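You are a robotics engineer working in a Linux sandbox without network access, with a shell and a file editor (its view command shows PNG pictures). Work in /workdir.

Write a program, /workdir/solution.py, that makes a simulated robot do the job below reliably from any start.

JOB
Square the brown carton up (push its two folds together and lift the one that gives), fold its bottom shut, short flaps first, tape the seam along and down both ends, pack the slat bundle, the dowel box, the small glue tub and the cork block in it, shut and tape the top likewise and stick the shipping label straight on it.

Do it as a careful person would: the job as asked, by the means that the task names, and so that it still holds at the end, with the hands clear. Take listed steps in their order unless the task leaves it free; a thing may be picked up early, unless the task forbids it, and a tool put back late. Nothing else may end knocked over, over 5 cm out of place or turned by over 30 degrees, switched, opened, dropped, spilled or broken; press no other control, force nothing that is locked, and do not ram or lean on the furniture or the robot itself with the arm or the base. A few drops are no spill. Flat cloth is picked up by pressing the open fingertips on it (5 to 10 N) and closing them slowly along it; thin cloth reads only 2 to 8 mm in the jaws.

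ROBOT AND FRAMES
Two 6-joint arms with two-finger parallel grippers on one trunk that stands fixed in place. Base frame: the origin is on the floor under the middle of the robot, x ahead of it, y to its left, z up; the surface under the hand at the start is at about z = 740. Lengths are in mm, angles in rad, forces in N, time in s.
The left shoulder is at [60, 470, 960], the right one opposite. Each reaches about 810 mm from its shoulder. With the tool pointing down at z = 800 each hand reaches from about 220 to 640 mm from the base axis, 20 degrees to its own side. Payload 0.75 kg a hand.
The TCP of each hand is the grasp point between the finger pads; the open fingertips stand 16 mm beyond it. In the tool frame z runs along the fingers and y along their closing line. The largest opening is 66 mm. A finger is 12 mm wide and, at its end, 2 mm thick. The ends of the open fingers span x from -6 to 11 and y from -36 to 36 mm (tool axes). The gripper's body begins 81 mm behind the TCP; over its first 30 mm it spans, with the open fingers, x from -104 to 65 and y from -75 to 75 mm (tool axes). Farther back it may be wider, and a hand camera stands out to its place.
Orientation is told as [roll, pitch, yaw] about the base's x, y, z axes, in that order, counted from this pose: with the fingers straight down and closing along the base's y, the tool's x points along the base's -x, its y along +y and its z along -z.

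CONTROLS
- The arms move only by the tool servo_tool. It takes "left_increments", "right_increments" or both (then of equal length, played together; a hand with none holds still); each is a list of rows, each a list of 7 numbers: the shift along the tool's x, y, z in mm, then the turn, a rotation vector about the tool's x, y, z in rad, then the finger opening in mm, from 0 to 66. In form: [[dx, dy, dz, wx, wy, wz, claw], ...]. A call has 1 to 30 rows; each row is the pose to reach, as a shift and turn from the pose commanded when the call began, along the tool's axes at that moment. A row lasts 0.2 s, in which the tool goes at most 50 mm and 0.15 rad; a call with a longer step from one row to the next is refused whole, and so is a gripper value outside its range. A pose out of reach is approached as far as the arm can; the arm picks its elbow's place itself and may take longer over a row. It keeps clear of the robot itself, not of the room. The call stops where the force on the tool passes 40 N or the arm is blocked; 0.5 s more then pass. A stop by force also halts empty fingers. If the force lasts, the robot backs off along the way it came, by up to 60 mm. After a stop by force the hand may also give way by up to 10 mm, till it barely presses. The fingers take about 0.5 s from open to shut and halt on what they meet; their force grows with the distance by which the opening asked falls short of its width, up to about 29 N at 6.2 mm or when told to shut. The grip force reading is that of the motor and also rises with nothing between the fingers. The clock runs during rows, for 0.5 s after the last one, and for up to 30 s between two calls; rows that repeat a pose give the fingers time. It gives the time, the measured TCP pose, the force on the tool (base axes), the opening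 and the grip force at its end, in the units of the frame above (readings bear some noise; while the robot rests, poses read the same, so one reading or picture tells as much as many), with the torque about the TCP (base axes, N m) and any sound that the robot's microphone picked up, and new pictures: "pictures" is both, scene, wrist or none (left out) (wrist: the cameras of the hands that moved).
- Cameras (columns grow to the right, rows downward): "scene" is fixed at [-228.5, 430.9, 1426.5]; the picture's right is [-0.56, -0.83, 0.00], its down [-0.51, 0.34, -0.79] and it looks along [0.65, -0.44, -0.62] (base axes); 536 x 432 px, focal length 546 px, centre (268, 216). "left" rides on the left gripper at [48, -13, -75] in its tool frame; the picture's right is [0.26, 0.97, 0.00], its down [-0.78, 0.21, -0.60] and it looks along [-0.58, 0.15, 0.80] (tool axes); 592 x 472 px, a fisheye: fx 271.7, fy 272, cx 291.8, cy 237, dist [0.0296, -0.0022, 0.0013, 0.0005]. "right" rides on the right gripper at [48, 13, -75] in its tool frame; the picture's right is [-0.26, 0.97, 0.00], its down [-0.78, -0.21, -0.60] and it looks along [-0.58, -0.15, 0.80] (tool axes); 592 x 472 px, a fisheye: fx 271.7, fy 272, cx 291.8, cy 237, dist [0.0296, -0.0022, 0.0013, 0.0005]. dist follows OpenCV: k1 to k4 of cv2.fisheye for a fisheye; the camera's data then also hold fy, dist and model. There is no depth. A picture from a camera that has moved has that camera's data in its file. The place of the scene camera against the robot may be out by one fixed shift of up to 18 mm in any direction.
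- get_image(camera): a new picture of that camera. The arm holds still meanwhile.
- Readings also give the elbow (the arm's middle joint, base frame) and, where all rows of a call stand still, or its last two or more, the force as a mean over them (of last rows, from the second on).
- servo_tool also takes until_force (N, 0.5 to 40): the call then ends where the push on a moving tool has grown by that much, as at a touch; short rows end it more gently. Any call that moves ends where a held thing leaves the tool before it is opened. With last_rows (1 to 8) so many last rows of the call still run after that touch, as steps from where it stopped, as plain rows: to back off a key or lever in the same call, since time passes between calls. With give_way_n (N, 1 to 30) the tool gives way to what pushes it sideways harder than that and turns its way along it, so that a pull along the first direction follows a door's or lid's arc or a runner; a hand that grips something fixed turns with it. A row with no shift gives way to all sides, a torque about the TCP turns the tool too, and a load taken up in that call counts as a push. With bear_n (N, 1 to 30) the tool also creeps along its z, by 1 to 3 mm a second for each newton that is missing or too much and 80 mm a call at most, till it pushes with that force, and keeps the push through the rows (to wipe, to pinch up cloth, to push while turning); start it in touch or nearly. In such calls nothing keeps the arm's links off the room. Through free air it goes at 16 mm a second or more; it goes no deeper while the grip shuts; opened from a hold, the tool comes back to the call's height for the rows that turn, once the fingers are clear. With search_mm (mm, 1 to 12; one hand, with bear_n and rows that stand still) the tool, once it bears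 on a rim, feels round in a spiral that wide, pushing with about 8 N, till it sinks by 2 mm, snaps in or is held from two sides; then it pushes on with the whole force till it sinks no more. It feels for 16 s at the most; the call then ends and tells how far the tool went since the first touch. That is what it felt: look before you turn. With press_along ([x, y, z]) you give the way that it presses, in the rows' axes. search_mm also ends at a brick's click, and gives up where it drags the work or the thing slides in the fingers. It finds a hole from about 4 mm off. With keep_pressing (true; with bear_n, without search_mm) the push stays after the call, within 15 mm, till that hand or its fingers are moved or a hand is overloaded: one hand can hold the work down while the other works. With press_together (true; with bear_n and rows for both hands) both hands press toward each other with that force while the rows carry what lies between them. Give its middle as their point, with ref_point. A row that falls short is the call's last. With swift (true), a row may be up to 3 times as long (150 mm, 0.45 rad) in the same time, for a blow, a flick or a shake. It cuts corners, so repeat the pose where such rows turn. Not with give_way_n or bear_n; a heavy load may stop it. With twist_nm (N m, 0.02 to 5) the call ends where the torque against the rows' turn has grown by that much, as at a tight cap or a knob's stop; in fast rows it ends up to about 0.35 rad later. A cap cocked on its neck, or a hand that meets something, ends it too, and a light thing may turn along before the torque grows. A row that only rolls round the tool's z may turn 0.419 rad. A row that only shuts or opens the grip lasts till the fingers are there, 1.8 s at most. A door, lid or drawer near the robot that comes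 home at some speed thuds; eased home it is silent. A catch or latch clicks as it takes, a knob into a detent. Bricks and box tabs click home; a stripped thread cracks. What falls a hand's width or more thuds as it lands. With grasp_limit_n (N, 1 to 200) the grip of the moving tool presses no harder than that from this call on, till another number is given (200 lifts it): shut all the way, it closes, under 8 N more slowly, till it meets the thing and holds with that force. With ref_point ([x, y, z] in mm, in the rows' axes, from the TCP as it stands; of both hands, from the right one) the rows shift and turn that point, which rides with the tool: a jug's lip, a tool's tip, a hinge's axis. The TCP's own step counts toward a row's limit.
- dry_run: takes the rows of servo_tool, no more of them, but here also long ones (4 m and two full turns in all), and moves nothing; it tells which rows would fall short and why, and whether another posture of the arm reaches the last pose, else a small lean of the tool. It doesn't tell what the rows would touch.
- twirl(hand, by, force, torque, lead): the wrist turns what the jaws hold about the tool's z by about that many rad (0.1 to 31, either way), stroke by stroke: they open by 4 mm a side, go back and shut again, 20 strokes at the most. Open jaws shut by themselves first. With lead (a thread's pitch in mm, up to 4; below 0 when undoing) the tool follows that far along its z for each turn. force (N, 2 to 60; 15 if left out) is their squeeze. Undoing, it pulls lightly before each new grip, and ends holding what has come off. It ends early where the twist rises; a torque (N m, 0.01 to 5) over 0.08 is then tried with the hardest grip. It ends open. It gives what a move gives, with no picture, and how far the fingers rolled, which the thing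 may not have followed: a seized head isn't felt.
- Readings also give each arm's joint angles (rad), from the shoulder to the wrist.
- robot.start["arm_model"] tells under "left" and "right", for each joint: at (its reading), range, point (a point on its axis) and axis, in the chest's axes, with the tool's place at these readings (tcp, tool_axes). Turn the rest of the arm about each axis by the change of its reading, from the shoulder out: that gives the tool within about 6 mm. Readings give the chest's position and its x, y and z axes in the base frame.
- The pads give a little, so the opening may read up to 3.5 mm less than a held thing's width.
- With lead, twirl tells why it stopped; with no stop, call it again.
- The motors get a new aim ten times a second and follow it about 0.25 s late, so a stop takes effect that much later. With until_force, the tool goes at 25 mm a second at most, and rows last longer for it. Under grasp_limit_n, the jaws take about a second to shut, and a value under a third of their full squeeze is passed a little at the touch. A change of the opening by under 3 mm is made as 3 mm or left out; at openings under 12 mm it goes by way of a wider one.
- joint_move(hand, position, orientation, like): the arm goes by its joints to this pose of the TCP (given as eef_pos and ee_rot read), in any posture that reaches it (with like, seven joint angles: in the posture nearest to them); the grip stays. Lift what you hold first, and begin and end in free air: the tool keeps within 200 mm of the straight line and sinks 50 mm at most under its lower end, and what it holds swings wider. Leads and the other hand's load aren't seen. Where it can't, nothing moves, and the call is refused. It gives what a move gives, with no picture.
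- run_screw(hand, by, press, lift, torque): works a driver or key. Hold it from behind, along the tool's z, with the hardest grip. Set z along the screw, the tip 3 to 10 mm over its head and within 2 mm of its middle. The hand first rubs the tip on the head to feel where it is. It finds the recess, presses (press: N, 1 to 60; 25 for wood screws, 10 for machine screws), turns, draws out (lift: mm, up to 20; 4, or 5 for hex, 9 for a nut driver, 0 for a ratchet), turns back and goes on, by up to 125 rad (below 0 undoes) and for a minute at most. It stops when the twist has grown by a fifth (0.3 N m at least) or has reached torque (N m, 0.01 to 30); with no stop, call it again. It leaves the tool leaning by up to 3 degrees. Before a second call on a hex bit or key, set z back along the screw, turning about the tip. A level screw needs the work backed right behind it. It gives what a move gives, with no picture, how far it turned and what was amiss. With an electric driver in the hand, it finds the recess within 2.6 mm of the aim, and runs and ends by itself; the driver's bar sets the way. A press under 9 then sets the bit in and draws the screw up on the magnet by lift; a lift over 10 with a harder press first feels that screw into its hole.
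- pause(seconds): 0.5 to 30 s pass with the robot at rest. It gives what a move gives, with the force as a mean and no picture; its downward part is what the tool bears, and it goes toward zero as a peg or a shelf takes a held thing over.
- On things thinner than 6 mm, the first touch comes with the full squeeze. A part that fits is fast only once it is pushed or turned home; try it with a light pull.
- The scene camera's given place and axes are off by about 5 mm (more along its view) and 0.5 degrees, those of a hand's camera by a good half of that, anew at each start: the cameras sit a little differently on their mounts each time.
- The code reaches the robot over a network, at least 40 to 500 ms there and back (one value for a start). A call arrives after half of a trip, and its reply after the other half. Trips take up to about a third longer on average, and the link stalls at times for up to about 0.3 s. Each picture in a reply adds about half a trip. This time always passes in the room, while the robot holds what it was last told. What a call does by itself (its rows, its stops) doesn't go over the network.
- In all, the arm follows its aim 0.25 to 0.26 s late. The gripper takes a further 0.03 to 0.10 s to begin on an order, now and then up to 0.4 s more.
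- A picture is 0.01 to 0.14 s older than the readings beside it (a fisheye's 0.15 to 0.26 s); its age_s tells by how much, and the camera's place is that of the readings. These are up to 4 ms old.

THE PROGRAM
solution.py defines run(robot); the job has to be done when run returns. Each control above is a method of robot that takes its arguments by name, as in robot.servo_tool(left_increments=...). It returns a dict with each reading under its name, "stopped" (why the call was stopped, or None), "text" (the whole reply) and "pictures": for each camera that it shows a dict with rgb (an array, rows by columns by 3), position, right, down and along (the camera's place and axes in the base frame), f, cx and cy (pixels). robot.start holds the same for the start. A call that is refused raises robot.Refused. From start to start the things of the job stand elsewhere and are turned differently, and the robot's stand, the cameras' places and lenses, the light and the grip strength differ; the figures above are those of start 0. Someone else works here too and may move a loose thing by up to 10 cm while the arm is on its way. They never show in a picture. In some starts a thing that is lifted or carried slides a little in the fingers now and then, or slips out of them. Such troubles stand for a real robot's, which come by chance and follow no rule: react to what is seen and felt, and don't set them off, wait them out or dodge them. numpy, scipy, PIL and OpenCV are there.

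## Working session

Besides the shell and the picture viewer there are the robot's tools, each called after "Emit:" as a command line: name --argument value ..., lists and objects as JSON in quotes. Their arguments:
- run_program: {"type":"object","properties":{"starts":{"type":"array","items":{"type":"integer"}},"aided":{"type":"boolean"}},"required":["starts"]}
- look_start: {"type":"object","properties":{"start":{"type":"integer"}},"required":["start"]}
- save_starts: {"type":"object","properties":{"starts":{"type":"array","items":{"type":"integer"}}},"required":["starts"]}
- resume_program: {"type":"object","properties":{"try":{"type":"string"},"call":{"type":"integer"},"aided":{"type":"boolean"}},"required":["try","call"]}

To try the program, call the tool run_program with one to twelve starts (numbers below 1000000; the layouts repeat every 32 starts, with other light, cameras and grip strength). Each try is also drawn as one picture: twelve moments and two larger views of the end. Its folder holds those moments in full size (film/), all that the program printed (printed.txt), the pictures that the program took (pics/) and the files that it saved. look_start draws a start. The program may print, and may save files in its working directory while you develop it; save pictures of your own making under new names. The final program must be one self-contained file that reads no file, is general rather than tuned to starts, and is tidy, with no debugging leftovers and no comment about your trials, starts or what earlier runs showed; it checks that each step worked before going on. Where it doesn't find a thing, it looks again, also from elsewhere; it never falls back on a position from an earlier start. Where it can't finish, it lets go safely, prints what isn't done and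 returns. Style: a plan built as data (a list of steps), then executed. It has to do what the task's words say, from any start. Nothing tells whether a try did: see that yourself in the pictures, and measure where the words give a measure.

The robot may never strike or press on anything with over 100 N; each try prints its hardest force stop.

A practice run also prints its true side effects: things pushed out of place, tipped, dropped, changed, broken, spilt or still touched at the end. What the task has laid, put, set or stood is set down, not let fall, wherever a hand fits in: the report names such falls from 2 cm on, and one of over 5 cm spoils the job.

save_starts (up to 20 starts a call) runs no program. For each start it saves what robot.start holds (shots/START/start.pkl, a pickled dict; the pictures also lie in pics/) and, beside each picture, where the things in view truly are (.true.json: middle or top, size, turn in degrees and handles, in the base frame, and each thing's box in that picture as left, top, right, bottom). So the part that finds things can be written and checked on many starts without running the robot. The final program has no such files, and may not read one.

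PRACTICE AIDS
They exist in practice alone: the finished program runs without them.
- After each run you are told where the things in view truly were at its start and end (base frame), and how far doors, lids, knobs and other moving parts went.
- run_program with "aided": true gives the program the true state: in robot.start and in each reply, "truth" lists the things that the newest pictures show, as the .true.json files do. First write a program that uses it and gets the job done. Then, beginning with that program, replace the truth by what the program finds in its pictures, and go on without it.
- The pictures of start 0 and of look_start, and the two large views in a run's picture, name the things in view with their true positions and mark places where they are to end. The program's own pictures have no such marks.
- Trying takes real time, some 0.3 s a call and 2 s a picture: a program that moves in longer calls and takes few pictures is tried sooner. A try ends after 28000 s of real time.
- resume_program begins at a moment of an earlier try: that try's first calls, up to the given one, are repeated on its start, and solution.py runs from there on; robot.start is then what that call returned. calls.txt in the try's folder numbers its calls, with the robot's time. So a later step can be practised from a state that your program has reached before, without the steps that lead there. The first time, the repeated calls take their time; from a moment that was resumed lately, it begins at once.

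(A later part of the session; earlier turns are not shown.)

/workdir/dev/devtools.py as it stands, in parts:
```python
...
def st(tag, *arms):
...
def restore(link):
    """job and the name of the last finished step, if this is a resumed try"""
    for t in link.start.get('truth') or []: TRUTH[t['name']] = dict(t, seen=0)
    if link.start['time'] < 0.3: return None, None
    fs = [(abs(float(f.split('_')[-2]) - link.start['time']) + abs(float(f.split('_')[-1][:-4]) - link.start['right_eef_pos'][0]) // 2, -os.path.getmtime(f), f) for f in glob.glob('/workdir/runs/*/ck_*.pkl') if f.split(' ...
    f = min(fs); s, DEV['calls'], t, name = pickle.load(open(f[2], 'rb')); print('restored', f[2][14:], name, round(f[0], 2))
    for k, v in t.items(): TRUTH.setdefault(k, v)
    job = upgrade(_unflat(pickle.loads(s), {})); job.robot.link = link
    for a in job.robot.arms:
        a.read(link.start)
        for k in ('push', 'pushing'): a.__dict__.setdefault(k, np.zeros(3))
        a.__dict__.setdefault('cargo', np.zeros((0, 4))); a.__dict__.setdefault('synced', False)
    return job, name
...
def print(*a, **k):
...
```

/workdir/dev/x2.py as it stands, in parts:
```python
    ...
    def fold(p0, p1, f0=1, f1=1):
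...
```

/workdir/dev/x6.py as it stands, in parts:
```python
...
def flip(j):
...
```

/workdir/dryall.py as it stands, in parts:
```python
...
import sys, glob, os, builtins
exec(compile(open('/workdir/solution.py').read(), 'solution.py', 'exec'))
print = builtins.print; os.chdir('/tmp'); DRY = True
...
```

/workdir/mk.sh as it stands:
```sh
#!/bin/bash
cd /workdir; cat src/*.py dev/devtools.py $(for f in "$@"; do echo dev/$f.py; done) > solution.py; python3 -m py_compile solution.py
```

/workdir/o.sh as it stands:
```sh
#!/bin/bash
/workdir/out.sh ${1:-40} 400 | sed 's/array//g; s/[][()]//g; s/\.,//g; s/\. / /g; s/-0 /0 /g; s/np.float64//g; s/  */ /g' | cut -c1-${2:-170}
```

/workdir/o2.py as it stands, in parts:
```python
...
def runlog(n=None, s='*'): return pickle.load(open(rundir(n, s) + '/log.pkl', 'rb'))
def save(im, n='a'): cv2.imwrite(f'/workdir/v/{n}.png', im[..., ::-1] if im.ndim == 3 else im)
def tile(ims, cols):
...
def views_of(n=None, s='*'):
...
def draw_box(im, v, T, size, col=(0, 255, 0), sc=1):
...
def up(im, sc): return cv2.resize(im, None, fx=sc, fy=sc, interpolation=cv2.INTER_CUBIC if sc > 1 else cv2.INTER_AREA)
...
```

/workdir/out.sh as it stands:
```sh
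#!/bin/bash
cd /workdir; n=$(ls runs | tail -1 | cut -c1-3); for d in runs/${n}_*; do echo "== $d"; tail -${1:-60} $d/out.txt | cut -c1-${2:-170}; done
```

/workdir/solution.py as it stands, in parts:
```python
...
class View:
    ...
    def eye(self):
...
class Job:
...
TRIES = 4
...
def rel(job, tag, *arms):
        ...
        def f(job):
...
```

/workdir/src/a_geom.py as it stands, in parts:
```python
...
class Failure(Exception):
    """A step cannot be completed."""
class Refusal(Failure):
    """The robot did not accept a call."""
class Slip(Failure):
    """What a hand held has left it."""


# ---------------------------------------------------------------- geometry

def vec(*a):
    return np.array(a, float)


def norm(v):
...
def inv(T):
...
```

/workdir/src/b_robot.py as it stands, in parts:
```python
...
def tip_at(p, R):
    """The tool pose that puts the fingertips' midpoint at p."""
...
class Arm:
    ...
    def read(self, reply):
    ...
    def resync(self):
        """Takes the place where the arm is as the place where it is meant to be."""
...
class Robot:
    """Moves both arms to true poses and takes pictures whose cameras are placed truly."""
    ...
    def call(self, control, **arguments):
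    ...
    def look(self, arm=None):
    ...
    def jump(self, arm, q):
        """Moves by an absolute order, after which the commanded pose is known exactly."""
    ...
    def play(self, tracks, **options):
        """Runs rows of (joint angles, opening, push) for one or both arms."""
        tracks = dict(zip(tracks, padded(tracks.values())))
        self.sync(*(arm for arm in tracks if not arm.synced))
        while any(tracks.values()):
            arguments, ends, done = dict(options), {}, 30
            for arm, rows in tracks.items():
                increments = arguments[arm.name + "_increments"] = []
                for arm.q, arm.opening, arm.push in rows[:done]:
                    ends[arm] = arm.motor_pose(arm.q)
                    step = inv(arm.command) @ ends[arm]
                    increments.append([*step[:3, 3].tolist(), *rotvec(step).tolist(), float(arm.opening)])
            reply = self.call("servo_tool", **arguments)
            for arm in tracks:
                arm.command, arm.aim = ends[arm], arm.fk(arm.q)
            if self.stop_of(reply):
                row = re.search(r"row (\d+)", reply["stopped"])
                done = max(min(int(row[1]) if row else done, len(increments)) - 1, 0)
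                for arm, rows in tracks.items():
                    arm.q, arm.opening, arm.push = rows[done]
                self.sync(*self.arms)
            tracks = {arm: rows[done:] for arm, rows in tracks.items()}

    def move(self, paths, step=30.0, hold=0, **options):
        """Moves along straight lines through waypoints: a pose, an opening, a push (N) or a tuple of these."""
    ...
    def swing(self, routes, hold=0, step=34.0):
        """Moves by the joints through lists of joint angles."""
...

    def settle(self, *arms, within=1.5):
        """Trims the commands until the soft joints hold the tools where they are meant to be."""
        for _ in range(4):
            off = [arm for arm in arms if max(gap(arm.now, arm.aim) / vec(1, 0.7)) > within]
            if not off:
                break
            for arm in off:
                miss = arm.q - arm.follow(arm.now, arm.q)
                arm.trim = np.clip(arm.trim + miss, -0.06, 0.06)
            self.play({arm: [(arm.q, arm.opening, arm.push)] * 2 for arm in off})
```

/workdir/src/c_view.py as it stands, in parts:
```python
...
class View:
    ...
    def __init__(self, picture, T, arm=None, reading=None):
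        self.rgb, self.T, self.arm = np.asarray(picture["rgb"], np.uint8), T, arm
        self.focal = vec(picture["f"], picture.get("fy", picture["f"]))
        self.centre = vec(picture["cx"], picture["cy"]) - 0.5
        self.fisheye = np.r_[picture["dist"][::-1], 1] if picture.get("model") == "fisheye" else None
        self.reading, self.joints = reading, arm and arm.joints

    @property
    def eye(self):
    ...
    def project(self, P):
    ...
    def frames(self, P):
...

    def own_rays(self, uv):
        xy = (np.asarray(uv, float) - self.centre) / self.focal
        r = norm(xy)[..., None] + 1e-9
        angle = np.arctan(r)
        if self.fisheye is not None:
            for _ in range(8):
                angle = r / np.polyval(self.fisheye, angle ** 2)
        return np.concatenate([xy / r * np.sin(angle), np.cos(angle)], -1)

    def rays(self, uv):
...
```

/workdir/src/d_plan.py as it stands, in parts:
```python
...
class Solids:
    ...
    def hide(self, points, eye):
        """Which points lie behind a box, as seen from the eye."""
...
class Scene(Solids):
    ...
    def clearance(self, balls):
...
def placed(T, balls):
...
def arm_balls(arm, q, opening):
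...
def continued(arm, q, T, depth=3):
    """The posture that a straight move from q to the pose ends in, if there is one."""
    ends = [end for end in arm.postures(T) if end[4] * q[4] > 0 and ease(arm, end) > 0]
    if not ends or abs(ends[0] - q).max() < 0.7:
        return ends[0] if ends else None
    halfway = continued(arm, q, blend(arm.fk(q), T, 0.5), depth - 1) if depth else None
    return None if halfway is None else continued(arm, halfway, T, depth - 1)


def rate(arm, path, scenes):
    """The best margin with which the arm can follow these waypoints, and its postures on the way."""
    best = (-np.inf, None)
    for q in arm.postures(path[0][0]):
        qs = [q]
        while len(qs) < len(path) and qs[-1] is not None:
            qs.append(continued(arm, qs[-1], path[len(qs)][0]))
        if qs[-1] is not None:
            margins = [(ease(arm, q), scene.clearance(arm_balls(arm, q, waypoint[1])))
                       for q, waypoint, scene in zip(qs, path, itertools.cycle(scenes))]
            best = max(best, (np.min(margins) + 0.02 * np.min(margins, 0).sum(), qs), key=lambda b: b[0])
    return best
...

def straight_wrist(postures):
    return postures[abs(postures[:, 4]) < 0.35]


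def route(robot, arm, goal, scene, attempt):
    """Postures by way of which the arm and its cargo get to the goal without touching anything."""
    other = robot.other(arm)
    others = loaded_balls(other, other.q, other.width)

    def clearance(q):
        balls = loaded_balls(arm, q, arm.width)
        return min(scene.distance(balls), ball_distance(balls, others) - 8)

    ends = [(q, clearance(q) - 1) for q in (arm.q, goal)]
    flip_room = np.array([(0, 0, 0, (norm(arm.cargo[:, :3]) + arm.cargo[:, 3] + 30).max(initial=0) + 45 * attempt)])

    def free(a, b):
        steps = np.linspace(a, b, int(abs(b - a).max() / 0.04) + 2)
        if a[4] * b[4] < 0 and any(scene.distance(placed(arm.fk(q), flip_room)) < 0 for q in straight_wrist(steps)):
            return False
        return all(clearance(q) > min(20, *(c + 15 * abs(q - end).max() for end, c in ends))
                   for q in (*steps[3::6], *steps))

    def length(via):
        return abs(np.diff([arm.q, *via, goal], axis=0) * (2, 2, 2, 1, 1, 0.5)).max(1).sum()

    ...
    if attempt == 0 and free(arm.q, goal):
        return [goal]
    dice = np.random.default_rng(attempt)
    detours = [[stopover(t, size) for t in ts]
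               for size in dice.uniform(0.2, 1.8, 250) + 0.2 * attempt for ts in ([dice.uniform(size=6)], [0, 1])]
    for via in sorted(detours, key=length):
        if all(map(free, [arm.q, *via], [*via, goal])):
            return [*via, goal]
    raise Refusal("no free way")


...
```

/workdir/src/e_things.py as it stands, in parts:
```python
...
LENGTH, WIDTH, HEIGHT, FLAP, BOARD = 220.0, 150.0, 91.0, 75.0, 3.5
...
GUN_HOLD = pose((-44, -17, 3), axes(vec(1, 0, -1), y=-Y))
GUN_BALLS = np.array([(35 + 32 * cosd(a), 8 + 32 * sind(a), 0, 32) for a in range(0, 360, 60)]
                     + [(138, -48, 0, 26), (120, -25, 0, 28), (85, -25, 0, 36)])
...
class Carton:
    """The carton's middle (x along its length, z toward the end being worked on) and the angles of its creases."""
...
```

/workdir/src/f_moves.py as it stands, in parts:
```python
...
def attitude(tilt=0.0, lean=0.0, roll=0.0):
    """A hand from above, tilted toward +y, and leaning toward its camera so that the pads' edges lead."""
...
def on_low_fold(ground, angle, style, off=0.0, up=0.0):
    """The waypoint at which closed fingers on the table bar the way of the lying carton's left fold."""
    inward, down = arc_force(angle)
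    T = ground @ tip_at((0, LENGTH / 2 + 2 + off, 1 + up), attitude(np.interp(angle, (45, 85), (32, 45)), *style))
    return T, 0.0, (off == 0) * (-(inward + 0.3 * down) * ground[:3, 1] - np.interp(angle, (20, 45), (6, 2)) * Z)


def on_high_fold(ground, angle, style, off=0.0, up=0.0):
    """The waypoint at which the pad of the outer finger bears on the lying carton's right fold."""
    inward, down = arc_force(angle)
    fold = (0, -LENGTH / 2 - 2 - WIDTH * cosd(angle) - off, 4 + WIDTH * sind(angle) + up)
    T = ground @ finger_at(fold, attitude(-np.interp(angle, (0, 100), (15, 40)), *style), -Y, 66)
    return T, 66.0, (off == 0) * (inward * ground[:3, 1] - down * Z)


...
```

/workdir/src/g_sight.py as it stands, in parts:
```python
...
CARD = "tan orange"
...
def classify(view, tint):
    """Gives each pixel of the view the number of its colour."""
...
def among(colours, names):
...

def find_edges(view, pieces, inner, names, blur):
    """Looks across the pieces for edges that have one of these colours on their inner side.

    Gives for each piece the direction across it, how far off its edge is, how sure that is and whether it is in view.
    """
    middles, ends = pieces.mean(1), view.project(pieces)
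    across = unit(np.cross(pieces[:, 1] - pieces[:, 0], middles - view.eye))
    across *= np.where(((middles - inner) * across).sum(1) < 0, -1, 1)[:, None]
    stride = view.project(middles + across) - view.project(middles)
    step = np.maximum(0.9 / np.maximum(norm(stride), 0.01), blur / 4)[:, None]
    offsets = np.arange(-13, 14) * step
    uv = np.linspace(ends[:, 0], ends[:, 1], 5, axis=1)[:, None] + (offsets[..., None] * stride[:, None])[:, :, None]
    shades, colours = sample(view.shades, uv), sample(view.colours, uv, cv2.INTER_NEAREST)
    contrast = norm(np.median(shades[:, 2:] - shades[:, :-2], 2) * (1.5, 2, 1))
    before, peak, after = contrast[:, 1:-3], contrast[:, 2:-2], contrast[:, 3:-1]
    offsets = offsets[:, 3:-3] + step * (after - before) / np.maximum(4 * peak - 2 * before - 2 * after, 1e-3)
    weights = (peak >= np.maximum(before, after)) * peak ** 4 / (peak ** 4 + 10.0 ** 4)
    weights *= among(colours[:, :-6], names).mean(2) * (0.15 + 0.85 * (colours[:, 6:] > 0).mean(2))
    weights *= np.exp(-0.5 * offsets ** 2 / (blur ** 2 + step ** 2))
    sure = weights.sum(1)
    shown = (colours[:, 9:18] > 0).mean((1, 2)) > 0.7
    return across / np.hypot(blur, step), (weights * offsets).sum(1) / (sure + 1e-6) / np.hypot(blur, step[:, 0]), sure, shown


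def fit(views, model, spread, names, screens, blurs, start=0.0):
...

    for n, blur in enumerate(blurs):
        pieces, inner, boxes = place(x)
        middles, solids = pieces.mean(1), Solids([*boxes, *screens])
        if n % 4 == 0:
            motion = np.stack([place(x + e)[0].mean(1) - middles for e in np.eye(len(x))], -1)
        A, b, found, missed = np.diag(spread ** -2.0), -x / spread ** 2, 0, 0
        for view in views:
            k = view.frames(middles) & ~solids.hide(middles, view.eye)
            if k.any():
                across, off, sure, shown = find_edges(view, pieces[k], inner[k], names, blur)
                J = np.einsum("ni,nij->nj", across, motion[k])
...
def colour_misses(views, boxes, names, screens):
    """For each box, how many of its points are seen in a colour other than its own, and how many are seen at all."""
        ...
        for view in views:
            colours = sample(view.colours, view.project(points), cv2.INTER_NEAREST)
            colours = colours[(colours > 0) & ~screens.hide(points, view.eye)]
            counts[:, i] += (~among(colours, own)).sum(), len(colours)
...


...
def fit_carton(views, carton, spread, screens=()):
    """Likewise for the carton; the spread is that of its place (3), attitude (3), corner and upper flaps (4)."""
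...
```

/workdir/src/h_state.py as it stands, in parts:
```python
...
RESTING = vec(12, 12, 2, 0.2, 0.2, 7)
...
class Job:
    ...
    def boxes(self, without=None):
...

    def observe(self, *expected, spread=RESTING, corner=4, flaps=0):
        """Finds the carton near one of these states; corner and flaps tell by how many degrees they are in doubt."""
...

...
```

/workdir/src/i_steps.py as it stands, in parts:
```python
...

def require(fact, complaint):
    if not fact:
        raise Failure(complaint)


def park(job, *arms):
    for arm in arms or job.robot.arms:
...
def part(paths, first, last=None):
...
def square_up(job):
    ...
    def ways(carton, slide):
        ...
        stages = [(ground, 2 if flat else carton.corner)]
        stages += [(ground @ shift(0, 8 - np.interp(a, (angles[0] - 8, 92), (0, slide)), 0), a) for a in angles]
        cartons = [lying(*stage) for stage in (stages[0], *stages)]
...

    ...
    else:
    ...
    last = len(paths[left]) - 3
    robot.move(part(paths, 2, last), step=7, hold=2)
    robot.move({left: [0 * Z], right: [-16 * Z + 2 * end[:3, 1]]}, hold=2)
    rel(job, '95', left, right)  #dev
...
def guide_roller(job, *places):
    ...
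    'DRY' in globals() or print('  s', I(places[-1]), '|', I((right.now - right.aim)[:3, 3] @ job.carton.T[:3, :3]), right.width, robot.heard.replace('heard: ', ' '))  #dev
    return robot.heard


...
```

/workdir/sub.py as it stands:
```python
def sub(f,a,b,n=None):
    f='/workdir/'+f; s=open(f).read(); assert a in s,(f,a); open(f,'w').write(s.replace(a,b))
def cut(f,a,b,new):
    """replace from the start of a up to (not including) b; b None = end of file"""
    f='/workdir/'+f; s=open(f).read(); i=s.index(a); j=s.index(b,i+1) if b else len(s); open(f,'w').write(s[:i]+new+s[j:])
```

```bash
cd /workdir && cat > /tmp/e.py <<'E'
from sub import *
cut('src/d_plan.py', 'def straight_wrist', 'def route', '''def legs(a, b):
    """The postures from a to b; where the wrist flips over, its middle joint moves alone."""
    if a[4] * b[4] > 0:
        return [a, b]
    straight = a + (b - a) * a[4] / (a[4] - b[4])
    return [a, *(straight + np.copysign(0.3, end[4]) * np.eye(6)[4] for end in (a, b)), b]


''')
cut('src/d_plan.py', '    flip_room =', '    def length', '''
    def free(a, b):
        stops = legs(a, b)
        steps = np.concatenate([np.linspace(p, q, int(abs(q - p).max() / 0.04) + 2) for p, q in zip(stops, stops[1:])])
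        return all(clearance(q) > min(20, *(c + 15 * abs(q - end).max() for end, c in ends))
                   for q in (*steps[3::6], *steps))

''')
cut('src/d_plan.py', '    raise Refusal("no free way")', None, '''    return None


def travel(robot, arm, goal, scene):
    """Takes the arm through free air to a posture."""
    postures = next(filter(None, (route(robot, arm, goal, scene, attempt) for attempt in range(4))), None)
    require(postures, f"the {arm.name} arm finds no free way")
    for posture in postures:
        for q in legs(arm.q, posture)[1:]:
            if q[4] * arm.q[4] < 0:
                robot.flip(arm, q)
            else:
                robot.swing({arm: [q]})
''')
sub('src/i_steps.py', '''def require(fact, complaint):
    if not fact:
        raise Failure(complaint)


''', '')
sub('src/a_geom.py', '''    """What a hand held has left it."""

''', '''    """What a hand held has left it."""


def require(fact, complaint):
    if not fact:
        raise Failure(complaint)

''')
sub('src/b_robot.py', '''    def settle(self''', '''    def flip(self, arm, q):
        """Bends the wrist through its straight posture to the other side."""
        try:
            self.jump(arm, q)
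        except Refusal:
            self.swing({arm: [q]}, hold=2)
        if arm.joints[4] * q[4] < 0:
            arm.resync()
            raise Failure(f"the {arm.name} wrist has not flipped")

    def settle(self''')
sub('src/b_robot.py', '''            reply = self.call("servo_tool", **arguments)
''', '''            try:
                reply = self.call("servo_tool", **arguments)
            except Refusal:
                for arm in tracks:
                    arm.resync()
                raise
''')
sub('dev/devtools.py', '''    return r
Robot.call = _devcall''', '''    if r['stopped'] and 'held thing' not in r['stopped']: st('   stop', *self.arms)
    return r
Robot.call = _devcall''')
E
./py /tmp/e.py
cat > dev/y3.py <<'E'
STOP = 3; TRIES = 1
E
./mk.sh rep y3 && python3 - <<'E'
s = open('/workdir/solution.py').read()
s = s.replace("    robot.move(part(paths, 2, last), step=7, hold=2)\n", """    for k in range(2, last):
        robot.move(part(paths, k, k + 1), step=7); st('a', left, right); print(left.q); rel(job, '', right, left); robot.look(); robot.look(left)
""")
open('/workdir/solution.py', 'w').write(s)
E
```

```text
(no output)
```

Emit:
resume_program --try "085_start0" --call 44 --aided true

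```text
start 0: the program crashed; ended at 69 s after 0 calls; force stops 0; side effects: none; picture: runs/087_start0/film.png
truly, at the start (base frame, mm): brown carton middle [425.0, 41.0, 742.0], turned -72.0 degrees; slat bundle middle [485.0, 258.0, 755.0], turned 96.0 degrees; brown carton inside top [388.0, 29.0, 818.0], turned -72.0 degrees; dowel box middle [342.0, 241.0, 757.0], turned 29.0 degrees; small glue tub middle [594.0, 128.0, 757.0], turned -51.0 degrees; cork block middle [408.0, 394.0, 754.0], turned -35.0 degrees; shipping label middle [438.0, -535.0, 815.0], turned -85.0 degrees; brown carton back bottom flap middle [393.0, -127.0, 751.0], turned to 0.0 degrees (shut 90.0, open 0.0); brown carton back wall middle [472.0, -101.0, 751.0], turned to 178.0 degrees (shut 90.0, open 0.0); brown carton front bottom flap middle [346.0, 15.0, 742.0], turned to 0.0 degrees (shut 90.0, open 0.0); brown carton left top flap middle [490.0, 100.0, 748.0], turned to 0.0 degrees (shut 90.0, open 0.0); brown carton left wall middle [414.0, 75.0, 748.0], turned to 2.0 degrees (shut 90.0, open 0.0); brown carton left bottom flap middle [339.0, 50.0, 748.0], turned to 0.0 degrees (shut 90.0, open 0.0); brown carton front top flap middle [505.0, 68.0, 742.0], turned to 0.0 degrees (shut 90.0, open 0.0); brown carton back top flap middle [552.0, -75.0, 751.0], turned to 0.0 degrees (shut 90.0, open 0.0); red tape gun middle [489.0, -379.0, 769.0], turned 2.0 degrees
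truly, at the end (base frame, mm): brown carton middle [425.0, 41.0, 742.0], turned -72.0 degrees; slat bundle middle [485.0, 258.0, 755.0], turned 96.0 degrees; brown carton inside top [388.0, 29.0, 818.0], turned -72.0 degrees; dowel box middle [342.0, 241.0, 757.0], turned 29.0 degrees; small glue tub middle [594.0, 128.0, 757.0], turned -51.0 degrees; cork block middle [408.0, 394.0, 754.0], turned -35.0 degrees; shipping label middle [438.0, -535.0, 815.0], turned -85.0 degrees; label feeder middle [464.0, -533.0, 777.0], turned -85.0 degrees; red tape gun middle [489.0, -379.0, 769.0], turned 2.0 degrees; brown carton right bottom flap middle [407.0, -159.0, 744.0], turned to -0.0 degrees (shut 90.0, open 0.0); brown carton back bottom flap middle [393.0, -127.0, 751.0], turned to 0.0 degrees (shut 90.0, open 0.0); brown carton right wall middle [483.0, -135.0, 744.0], turned to 2.0 degrees (shut 90.0, open 0.0); brown carton back wall middle [472.0, -101.0, 751.0], turned to 178.0 degrees (shut 90.0, open 0.0); brown carton left top flap middle [490.0, 100.0, 748.0], turned to 0.0 degrees (shut 90.0, open 0.0); brown carton left wall middle [414.0, 75.0, 748.0], turned to 2.0 degrees (shut 90.0, open 0.0)
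truly, parts that move: brown carton back bottom flap turns from 90 (shut) to 0 (open) degrees: 0 at the start, 0 to 0 on the way, 0 at the end; brown carton back wall turns from 90 (shut) to 0 (open) degrees: 178 at the start, 178 to 178 on the way, 178 at the end; brown carton front bottom flap turns from 90 (shut) to 0 (open) degrees: 0 at the start, 0 to 0 on the way, 0 at the end; brown carton left top flap turns from 90 (shut) to 0 (open) degrees: 0 at the start, 0 to 0 on the way, 0 at the end; brown carton left wall turns from 90 (shut) to 0 (open) degrees: 2 at the start, 2 to 2 on the way, 2 at the end; brown carton left bottom flap turns from 90 (shut) to 0 (open) degrees: 0 at the start, 0 to 0 on the way, 0 at the end; brown carton front top flap turns from 90 (shut) to 0 (open) degrees: 0 at the start, 0 to 0 on the way, 0 at the end; brown carton back top flap turns from 90 (shut) to 0 (open) degrees: 0 at the start, 0 to 0 on the way, 0 at the end
Traceback (most recent call last):
  File "solution.py", line 2246, in run
    job, done = restore(link); job = job or Job(link); n0, k0 = map(int, done.split()[0].split('.')) if done else (0, -1)
                ~~~~~~~^^^^^^
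  File "solution.py", line 2152, in restore
    a.read(link.start)
    ~~~~~~^^^^^^^^^^^^
  File "solution.py", line 173, in read
    self.reading = pose(get("eef_pos") + self.rise, rot(Z, yaw) @ rot(Y, pitch) @ rot(X, roll) @ DOWN)
                                         ^^^^^^^^^
AttributeError: 'Arm' object has no attribute 'rise'
```

```bash
cd /workdir && ./o.sh 50
```

```text
== runs/087_start0
restored 082_start0/ck_68.8_373.pkl survey 0.4
```

```bash
cd /workdir && cat > /tmp/e.py <<'E'
from sub import *
sub('dev/devtools.py', "fs = [(abs(float(f.split('_')[-2]) - link.start['time']) + abs(", "fs = [(abs(float(f.split('_')[-2]) + 1 - link.start['time']) // 1.6 + abs(")
E
./py /tmp/e.py
cat > /tmp/mk3.sh <<'F'
cd /workdir; ./mk.sh rep y3 && python3 - <<'E'
s = open('/workdir/solution.py').read()
s = s.replace("    robot.move(part(paths, 2, last), step=7, hold=2)\n", """    for k in range(2, last):
        robot.move(part(paths, k, k + 1), step=7); st('a', left, right); print(left.q); rel(job, '', right, left); robot.look(); robot.look(left)
""")
open('/workdir/solution.py', 'w').write(s)
E
F
bash /tmp/mk3.sh; grep -n "def flip\|def legs" solution.py; ls runs/08[3-7]_start0/*.pkl
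```

```text
401:    def flip(self, arm, q):
667:def legs(a, b):
runs/083_start0/ck_141.4_363.pkl
runs/083_start0/ck_68.4_374.pkl
runs/083_start0/log.pkl
runs/085_start0/ck_170.9_364.pkl
runs/085_start0/ck_68.7_373.pkl
runs/085_start0/log.pkl
```

Emit:
resume_program --try "085_start0" --call 44 --aided true

```text
start 0: the program ran to its end; ended at 136 s after 37 calls; force stops 1, the hardest at 44 N; side effects: none; picture: runs/088_start0/film.png
truly, at the start (base frame, mm): brown carton middle [425.0, 41.0, 742.0], turned -72.0 degrees; slat bundle middle [485.0, 258.0, 755.0], turned 96.0 degrees; brown carton inside top [388.0, 29.0, 818.0], turned -72.0 degrees; dowel box middle [342.0, 241.0, 757.0], turned 29.0 degrees; small glue tub middle [594.0, 128.0, 757.0], turned -51.0 degrees; cork block middle [408.0, 394.0, 754.0], turned -35.0 degrees; shipping label middle [438.0, -535.0, 815.0], turned -85.0 degrees; brown carton back bottom flap middle [393.0, -127.0, 751.0], turned to 0.0 degrees (shut 90.0, open 0.0); brown carton back wall middle [472.0, -101.0, 751.0], turned to 178.0 degrees (shut 90.0, open 0.0); brown carton front bottom flap middle [346.0, 15.0, 742.0], turned to 0.0 degrees (shut 90.0, open 0.0); brown carton left top flap middle [490.0, 100.0, 748.0], turned to 0.0 degrees (shut 90.0, open 0.0); brown carton left wall middle [414.0, 75.0, 748.0], turned to 2.0 degrees (shut 90.0, open 0.0); brown carton left bottom flap middle [339.0, 50.0, 748.0], turned to 0.0 degrees (shut 90.0, open 0.0); brown carton front top flap middle [505.0, 68.0, 742.0], turned to 0.0 degrees (shut 90.0, open 0.0); brown carton back top flap middle [552.0, -75.0, 751.0], turned to 0.0 degrees (shut 90.0, open 0.0); red tape gun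 middle [489.0, -379.0, 769.0], turned 2.0 degrees
truly, at the end (base frame, mm): brown carton middle [430.0, 36.0, 742.0], turned -73.0 degrees; slat bundle middle [485.0, 259.0, 755.0], turned 96.0 degrees; brown carton inside top [392.0, 25.0, 818.0], turned -73.0 degrees; dowel box middle [342.0, 241.0, 757.0], turned 29.0 degrees; small glue tub middle [594.0, 128.0, 757.0], turned -51.0 degrees; cork block middle [408.0, 394.0, 754.0], turned -35.0 degrees; shipping label middle [438.0, -535.0, 815.0], turned -85.0 degrees; brown carton left wall middle [420.0, 71.0, 754.0], turned to 6.7 degrees (shut 90.0, open 0.0); brown carton left top flap middle [496.0, 93.0, 755.0], turned to -0.3 degrees (shut 90.0, open 0.0); brown carton left bottom flap middle [343.0, 48.0, 754.0], turned to 0.3 degrees (shut 90.0, open 0.0); brown carton front top flap middle [510.0, 60.0, 742.0], turned to 0.7 degrees (shut 90.0, open 0.0); brown carton front bottom flap middle [350.0, 12.0, 742.0], turned to 0.3 degrees (shut 90.0, open 0.0); brown carton back wall middle [472.0, -107.0, 763.0], turned to 173.3 degrees (shut 90.0, open 0.0); brown carton back top flap middle [553.0, -83.0, 763.0], turned to 0.0 degrees (shut 90.0, open 0.0); brown carton right bottom flap middle [406.0, -164.0, 751.0], turned to 0.1 degrees (shut 90.0, open 0.0); brown carton back bottom flap middle [392.0, -130.0, 763.0], turned to 0.1 degrees (shut 90.0, open 0.0)
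truly, parts that move: brown carton back bottom flap turns from 90 (shut) to 0 (open) degrees: 0 at the start, 0 to 0.1 on the way, 0.1 at the end; brown carton back wall turns from 90 (shut) to 0 (open) degrees: 178 at the start, 139.7 to 178 on the way, 173.3 at the end; brown carton front bottom flap turns from 90 (shut) to 0 (open) degrees: 0 at the start, 0 to 0.3 on the way, 0.3 at the end; brown carton left top flap turns from 90 (shut) to 0 (open) degrees: 0 at the start, -0.3 to 0 on the way, -0.3 at the end; brown carton left wall turns from 90 (shut) to 0 (open) degrees: 2 at the start, 2 to 40.3 on the way, 6.7 at the end; brown carton left bottom flap turns from 90 (shut) to 0 (open) degrees: 0 at the start, 0 to 0.3 on the way, 0.3 at the end; brown carton front top flap turns from 90 (shut) to 0 (open) degrees: 0 at the start, 0 to 0.7 on the way, 0.7 at the end; brown carton back top flap turns from 90 (shut) to 0 (open) degrees: 0 at the start, 0 to 0 on the way, 0 at the end
```

```bash
cd /workdir && ./o.sh 50
```

```text
== runs/088_start0
restored 085_start0/ck_68.7_373.pkl 0.0 survey 0.0
 slide 130
 pick 11.3 l0 r0
 C#50 161 0.49 451 -29 747 y-72 c2 0 0 1 0 e1.0
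 touch 0.6 1.2
 contact -0.0 20.4
 C#63 141 0.50 449 -18 762 y-71 c15 0 0 0 -1 e0.7
a #64 l 392 156 755 err 0.4 3.6 0.5 -0.1 -0.3 -0.1 F -12 22 15 w 0.0 22.5
a #64 r 496 -171 821 err -4.3 6.7 -0.9 -0.8 -0.8 1.3 F 14 -7 0 w 66.0 0.4
 0.63 0.57 2.02 1.33 0.32 -0.29
 R -8 -1 2; -3 0 -2; 450 -24 769 y-73 c20 0 0 0 0
a #68 l 400 138 755 err 2.7 3.9 0.6 0 -0.3 0 F -12 23 14 w 0.0 21.3
a #68 r 499 -178 851 err -3.6 6.9 0.3 -0.6 -0.8 1.4 F 2 -11 2 w 66.0 0.6
 0.66 0.6 1.95 1.23 0.32 -0.16
 R -8 0 1; -3 1 -4; 456 -36 785 y-73 c33 0 0 0 0
 ! 72 stopped in row 3 left hand: the force on the tool passed its limit at 44 N the readings are from after the stop
 stop #72 l 403 135 755 err 5.2 0.8 0.6 -0.2 -0.1 0.5 F 4 -3 0 w 0.0 22.1
 stop #72 r 502 -178 864 err -1.1 6.7 12.8 0.8 -1.5 1.3 F -1 -3 2 w 66.0 0.1
Trying to square the carton up: stopped in row 3 left hand: the force on the tool passed its limit at 44 N the readings are from after the stop; the commanded pose is now
 ! 78 heard: thud
NOT DONE square the carton up
```

```bash
cd /workdir
cat > /tmp/e.py <<'E'
from sub import *
cut('src/f_moves.py', '    T = ground @ tip_at((0, LENGTH / 2 + 2 + off, 1 + up)', '\n\ndef on_high_fold', '''    height, weight = (1, 6) if angle < 30 else (3.5, 0)
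    T = ground @ tip_at((0, LENGTH / 2 + 2 + off, height + up), attitude(np.interp(angle, (45, 85), (32, 45)), *style))
    return T, 0.0, (off == 0) * (-(inward + 0.3 * down) * ground[:3, 1] - weight * Z)
''')
sub('src/f_moves.py', "closed fingers on the table bar the way of the lying carton's left fold.", "closed fingers bar the way of the left fold: at first on the table, then in its groove.")
sub('src/i_steps.py', "np.interp(a, (angles[0] - 8, 92), (0, slide))", "np.interp(a, (max(angles[0], 32), 92), (0, slide))")
E
./py /tmp/e.py
cat > /tmp/t1.py <<'E'
from o2 import *
ims = []
for s, call in ((8, 248), (9, 303), (9, 648)):
    L = runlog(85, s); c = [Carton(**d['got']) for k, n, d in L if k == 'carton' and n == call][0]
    for v in views_of(85, s):
        if call - 3 < v.call <= call:
            uv = v.project(c.T[:3, 3] + 20 * Z).astype(int); r = 85 if v.arm is None else 170
            im = cv2.getRectSubPix(v.rgb, (2 * r, 2 * r), tuple(map(float, uv))); ims.append(cv2.resize(im, (340, 340)))
save(tile(ims, 3))
E
rm -f v/a.png; ./py /tmp/t1.py
```

```text
(no output)
```

View /workdir/v/a.png

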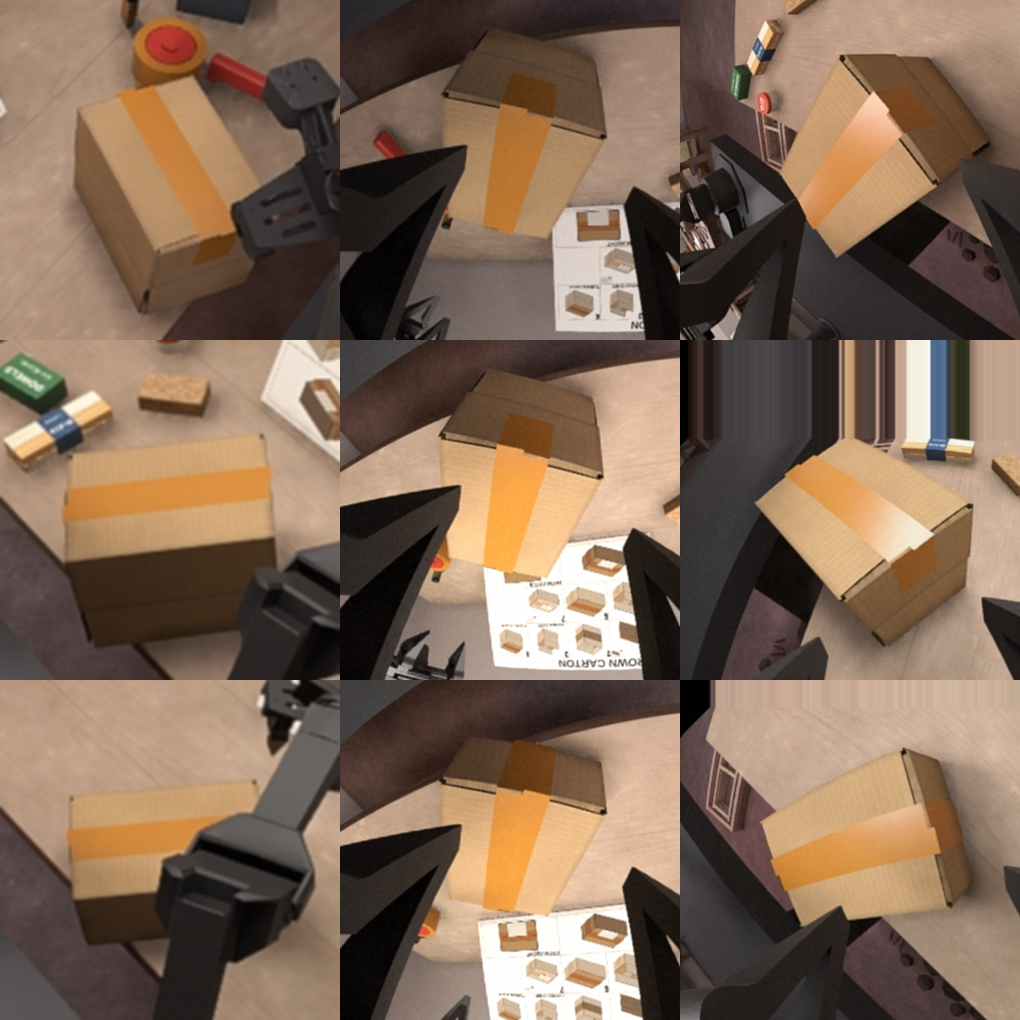

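```bash
cd /workdir && grep -h "TRUE" runs/085_start{8,9,15}/out.txt | cut -c1-150; cat > ct.py <<'E'
from o2 import *
def groups(run, s):
    L = runlog(run, s); vs = {v.call: v for v in views_of(run, s)}
    for k, n, d in L:
        if k == 'carton':
            yield n, d, lambda n=n, d=d: [classify(vs[c], d['tints'][vs[c].name]) for c in (n - 2, n - 1, n)]
def crop(v, c, cs=(), size=330):
    uv = v.project(c.T[:3, 3] + 20 * Z).astype(int); r = 100 if v.arm is None else 220; im = up(v.rgb, 2)
    for k, col in zip(cs, ((0, 255, 0), (255, 0, 255))):
        for T, s in k.boxes()[4:8]: draw_box(im, v, T, s, col, 2)
    uv = np.clip(uv, r, np.array(v.rgb.shape[1::-1]) - r)
    return cv2.resize(cv2.getRectSubPix(im, (4 * r, 4 * r), tuple(map(float, 2 * uv))), (size, size), interpolation=cv2.INTER_AREA)
E
cat > /tmp/t2.py <<'E'
from ct import *
ims = []
for n, d, f in groups(85, 15):
    c = Carton(**d['got'])
    if len(d['expected']) == 5 and c.flaps[0] < 60:
        vs = f(); ims += [crop(v, c, [c]) for v in vs]
        for e in d['expected']:
            s, sh, k = fit_carton(vs, Carton(**e), np.r_[RESTING, 4, 4, 1, 4, 1]); print(n, round(s), round(sh, 2), k.flaps[:4].round(), colour_misses(vs, k.boxes(), itertools.repeat(CARD + ' white'), ())[0])
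save(tile(ims, 3))
E
rm -f v/a.png; ./py /tmp/t2.py
```

```text
  C#103 328 0.57 394 -62 866 y-33 c81 [0 0 -1 0] TRUE 394 -64 861 y-33 c81 [-2 0 0 0] 0 0 1 0 a0
  C#138 167 0.70 399 -66 862 y-32 c89 [33 90 89 90] TRUE 399 -64 861 y-32 c88 [32 90 90 93] -2 0 7 0 a0
  C#144 164 0.62 395 -67 862 y-31 c88 [12 90 91 89] TRUE 397 -66 861 y-31 c88 [13 90 90 90] -1 0 10 0 a0
  C#150 190 0.63 394 -68 863 y-31 c88 [91 90 90 90] TRUE 394 -67 862 y-31 c88 [90 90 90 90] 1 0 11 0 a0
  C#171 229 0.70 394 -67 865 y-31 c88 [90 90 90 90] TRUE 395 -65 862 y-31 c88 [90 90 90 90] 2 0 10 0 a0
  C#182 211 0.67 393 -66 865 y-31 c88 [90 90 90 90] TRUE 394 -65 863 y-31 c88 [90 90 90 90] 1 0 10 0 a0
  C#196 144 0.59 395 -62 863 y-30 c88 [90 90 91 90] TRUE 395 -60 861 y-30 c88 [90 90 90 90] 1 0 10 0 a1
  C#201 122 0.59 394 -63 863 y-30 c87 [90 90 91 90] TRUE 395 -61 861 y-30 c88 [90 90 90 90] 1 0 10 0 a1
  C#212 38 0.45 394 -62 863 y-30 c88 [92 90 92 90] TRUE 395 -61 861 y-30 c88 [90 90 90 90] 1 0 10 0 a0
  C#226 127 0.55 394 -60 863 y-30 c88 [83 90 91 90] TRUE 395 -59 861 y-30 c88 [90 90 90 90] 1 0 10 0 a1
  C#177 47 0.58 392 -65 862 y-34 c86 [33 77 0 91] TRUE 392 -65 862 y-34 c87 [32 90 -1 90] 0 0 1 0 a1
  C#189 129 0.70 392 -66 862 y-33 c86 [33 77 0 91] TRUE 392 -66 861 y-34 c87 [33 88 -1 91] 0 0 1 0 a1
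  C#283 93 0.56 389 -62 862 y-32 c87 [83 90 90 90] TRUE 388 -63 861 y-33 c88 [90 90 90 90] 2 0 1 0 a0
  C#523 -4 0.57 390 -53 788 y-34 c92 [33 77 10 90] TRUE 390 -54 787 y-35 c93 [32 88 9 89] 90 90 90 90 a1
  C#532 67 0.64 390 -53 788 y-33 c91 [33 78 9 90] TRUE 390 -54 787 y-35 c93 [32 88 9 89] 90 90 90 90 a2
  C#628 90 0.58 391 -53 787 y-34 c92 [83 90 89 90] TRUE 390 -53 787 y-34 c92 [90 90 90 90] 90 90 90 90 a0
  C#263 84 0.58 390 -66 861 y-32 c89 [49 90 91 90] TRUE 391 -66 861 y-32 c88 [90 90 90 90] 1 0 5 0 a1
  C#277 288 0.57 391 -66 861 y-32 c89 [88 76 91 86] TRUE 391 -66 861 y-32 c88 [90 90 90 90] 1 0 5 0 a0
  C#307 99 0.53 391 -67 861 y-32 c90 [87 77 91 86] TRUE 391 -66 861 y-32 c88 [90 90 90 90] 1 0 1 0 a0
  C#315 94 0.56 391 -68 860 y-32 c90 [88 78 91 87] TRUE 391 -67 861 y-32 c88 [90 90 90 90] 0 0 1 0 a1
  C#325 92 0.56 390 -67 861 y-32 c89 [88 79 91 87] TRUE 391 -67 861 y-32 c88 [90 90 90 90] 0 0 1 0 a1
  C#340 79 0.52 389 -67 861 y-32 c89 [88 81 91 87] TRUE 390 -67 861 y-32 c88 [90 90 90 90] 0 0 1 0 a1
  C#346 52 0.50 390 -68 860 y-32 c90 [89 82 91 87] TRUE 390 -67 861 y-31 c88 [90 90 90 90] 0 0 1 0 a1
  C#360 37 0.47 391 -69 859 y-32 c90 [91 83 92 87] TRUE 390 -67 861 y-32 c88 [90 90 90 90] 0 0 1 0 a1
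  C#375 81 0.58 389 -68 861 y-32 c89 [48 90 90 90] TRUE 390 -67 861 y-31 c88 [90 90 90 90] 0 0 1 0 a1
263 80 0.55 [97. 90. 97. 90.] [1. 1. 1. 0. 1. 2. 3. 1. 0. 0. 1. 0.]
263 54 0.49 [97. 89. 51. 90.] [1. 1. 1. 0. 1. 2. 8. 0. 0. 0. 1. 0.]
263 84 0.58 [49. 90. 91. 90.] [1. 1. 1. 0. 0. 0. 5. 1. 0. 0. 1. 0.]
263 70 0.54 [49. 90. 52. 90.] [1. 1. 1. 0. 0. 0. 8. 1. 0. 0. 1. 0.]
263 53 0.53 [ 6. 90. 51. 90.] [1. 1. 1. 0. 7. 0. 8. 1. 0. 0. 1. 0.]
375 76 0.51 [96. 90. 91. 90.] [0. 1. 1. 0. 1. 0. 3. 2. 0. 1. 0. 0.]
375 44 0.47 [96. 89. 52. 90.] [0. 1. 1. 0. 1. 1. 9. 2. 0. 1. 0. 0.]
375 81 0.58 [48. 90. 90. 90.] [0. 1. 1. 1. 0. 0. 3. 2. 0. 1. 1. 0.]
375 62 0.53 [47. 90. 51. 90.] [ 0.  0.  1.  0.  0.  0. 11.  1.  0.  1.  1.  0.]
375 31 0.5 [ 7. 89. 50. 90.] [0. 0. 1. 1. 9. 1. 9. 1. 0. 1. 1. 0.]
```

View /workdir/v/a.png

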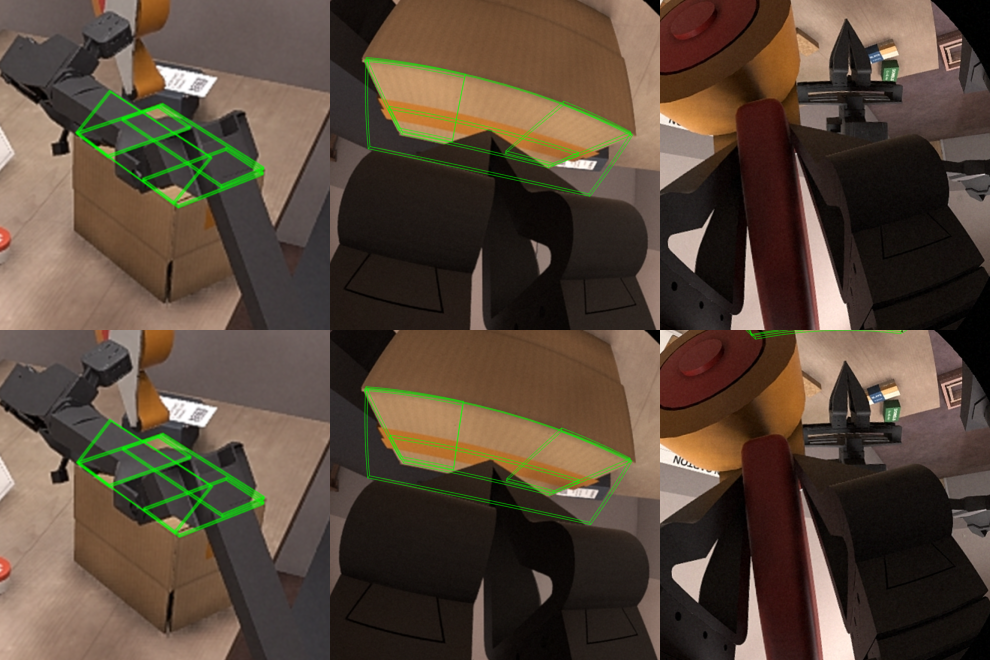

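```bash
cd /workdir && cp -r src /tmp/src_088 && cat > /tmp/e.py <<'E'
from sub import *
sub('src/c_view.py', '''        self.reading, self.joints = reading, arm and arm.joints
''', '''        self.reading, self.joints = reading, arm and arm.joints
        self.robot_balls = self.shades = self.colours = None
''')
sub('src/c_view.py', '''    def own_rays(self''', '''    def past_robot(self, P):
        """By how much the lines of sight to these points miss the robot and what it holds."""
        centres, radii, sight = self.robot_balls[:, :3] - self.eye, self.robot_balls[:, 3], P - self.eye
        nearest = np.clip(sight @ centres.T / norm(sight)[:, None] ** 2, 0, 1)[..., None] * sight[:, None]
        return (norm(nearest - centres) - radii)[:, norm(centres) > radii + 15].min(1)

    def own_rays(self''')
sub('src/g_sight.py', '''    weights *= among(colours[:, :-6], names).mean(2) * (0.15 + 0.85 * (colours[:, 6:] > 0).mean(2))
''', '''    open_view = (colours > 0) | (view.past_robot(middles) > 10)[:, None, None]
    weights *= among(colours[:, :-6], names).mean(2) * (0.15 + 0.85 * open_view[:, 6:].mean(2))
''')
sub('src/g_sight.py', "shown = (colours[:, 9:18] > 0).mean", "shown = open_view[:, 9:18].mean")
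sub('src/g_sight.py', "k = view.frames(middles) & ~solids.hide(middles, view.eye)", "k = visible(view, middles, solids)")
sub('src/g_sight.py', "colours = colours[(colours > 0) & ~screens.hide(points, view.eye)]", "colours = colours[((colours > 0) | (view.past_robot(points) > 10)) & visible(view, points, screens)]")
sub('src/g_sight.py', '''def find_edges(''', '''def visible(view, points, solids):
    return view.frames(points) & ~solids.hide(points, view.eye) & (view.past_robot(points) > -8)


def find_edges(''')
sub('ct.py', '''    L = runlog(run, s); vs = {v.call: v for v in views_of(run, s)}
''', '''    L = runlog(run, s); vs = {v.call: v for v in views_of(run, s)}
    for v in vs.values():
        if getattr(v, 'robot_balls', None) is None:
            b = [arm_balls(a, *v.hands[a.name][1:]) for a in (LA, RA)]; T, _, w = v.hands['right']
            v.robot_balls = np.concatenate(b + [placed(T @ inv(GUN_HOLD), GUN_BALLS)] * int(20 < w < 25 and v.step in ('tape_seam', 'put_back', 'take_gun', 'return_gun', 'make_room')))
    groups.views = vs
''')
E
./py /tmp/e.py
cat > /tmp/t3.py <<'E'
from ct import *
ims = []
for s, ns in ((15, (263,)), (9, (177, 400, 523))):
  for n, d, f in groups(85, s):
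    if n in ns:
        for v in f():
            H, W = v.rgb.shape[:2]; uv = np.stack(np.meshgrid(np.arange(0, W, 6), np.arange(0, H, 6)), -1)
            c = v.past_robot(v.eye + (900 if v.arm is None else 400) * v.rays(uv.reshape(-1, 2))).reshape(uv.shape[:2])
            c = cv2.resize(c, (W, H)); im = v.rgb.copy()
            for lim, col in ((10, (0, 255, 0)), (-8, (255, 0, 0))):
                cv2.drawContours(im, cv2.findContours((c < lim).astype(np.uint8), 1, 1)[0], -1, col, 2)
            ims.append(cv2.resize(im, (350, 280), interpolation=cv2.INTER_AREA))
save(tile(ims, 3))
E
rm -f v/a.png; ./py /tmp/t3.py
```

```text
(no output)
```

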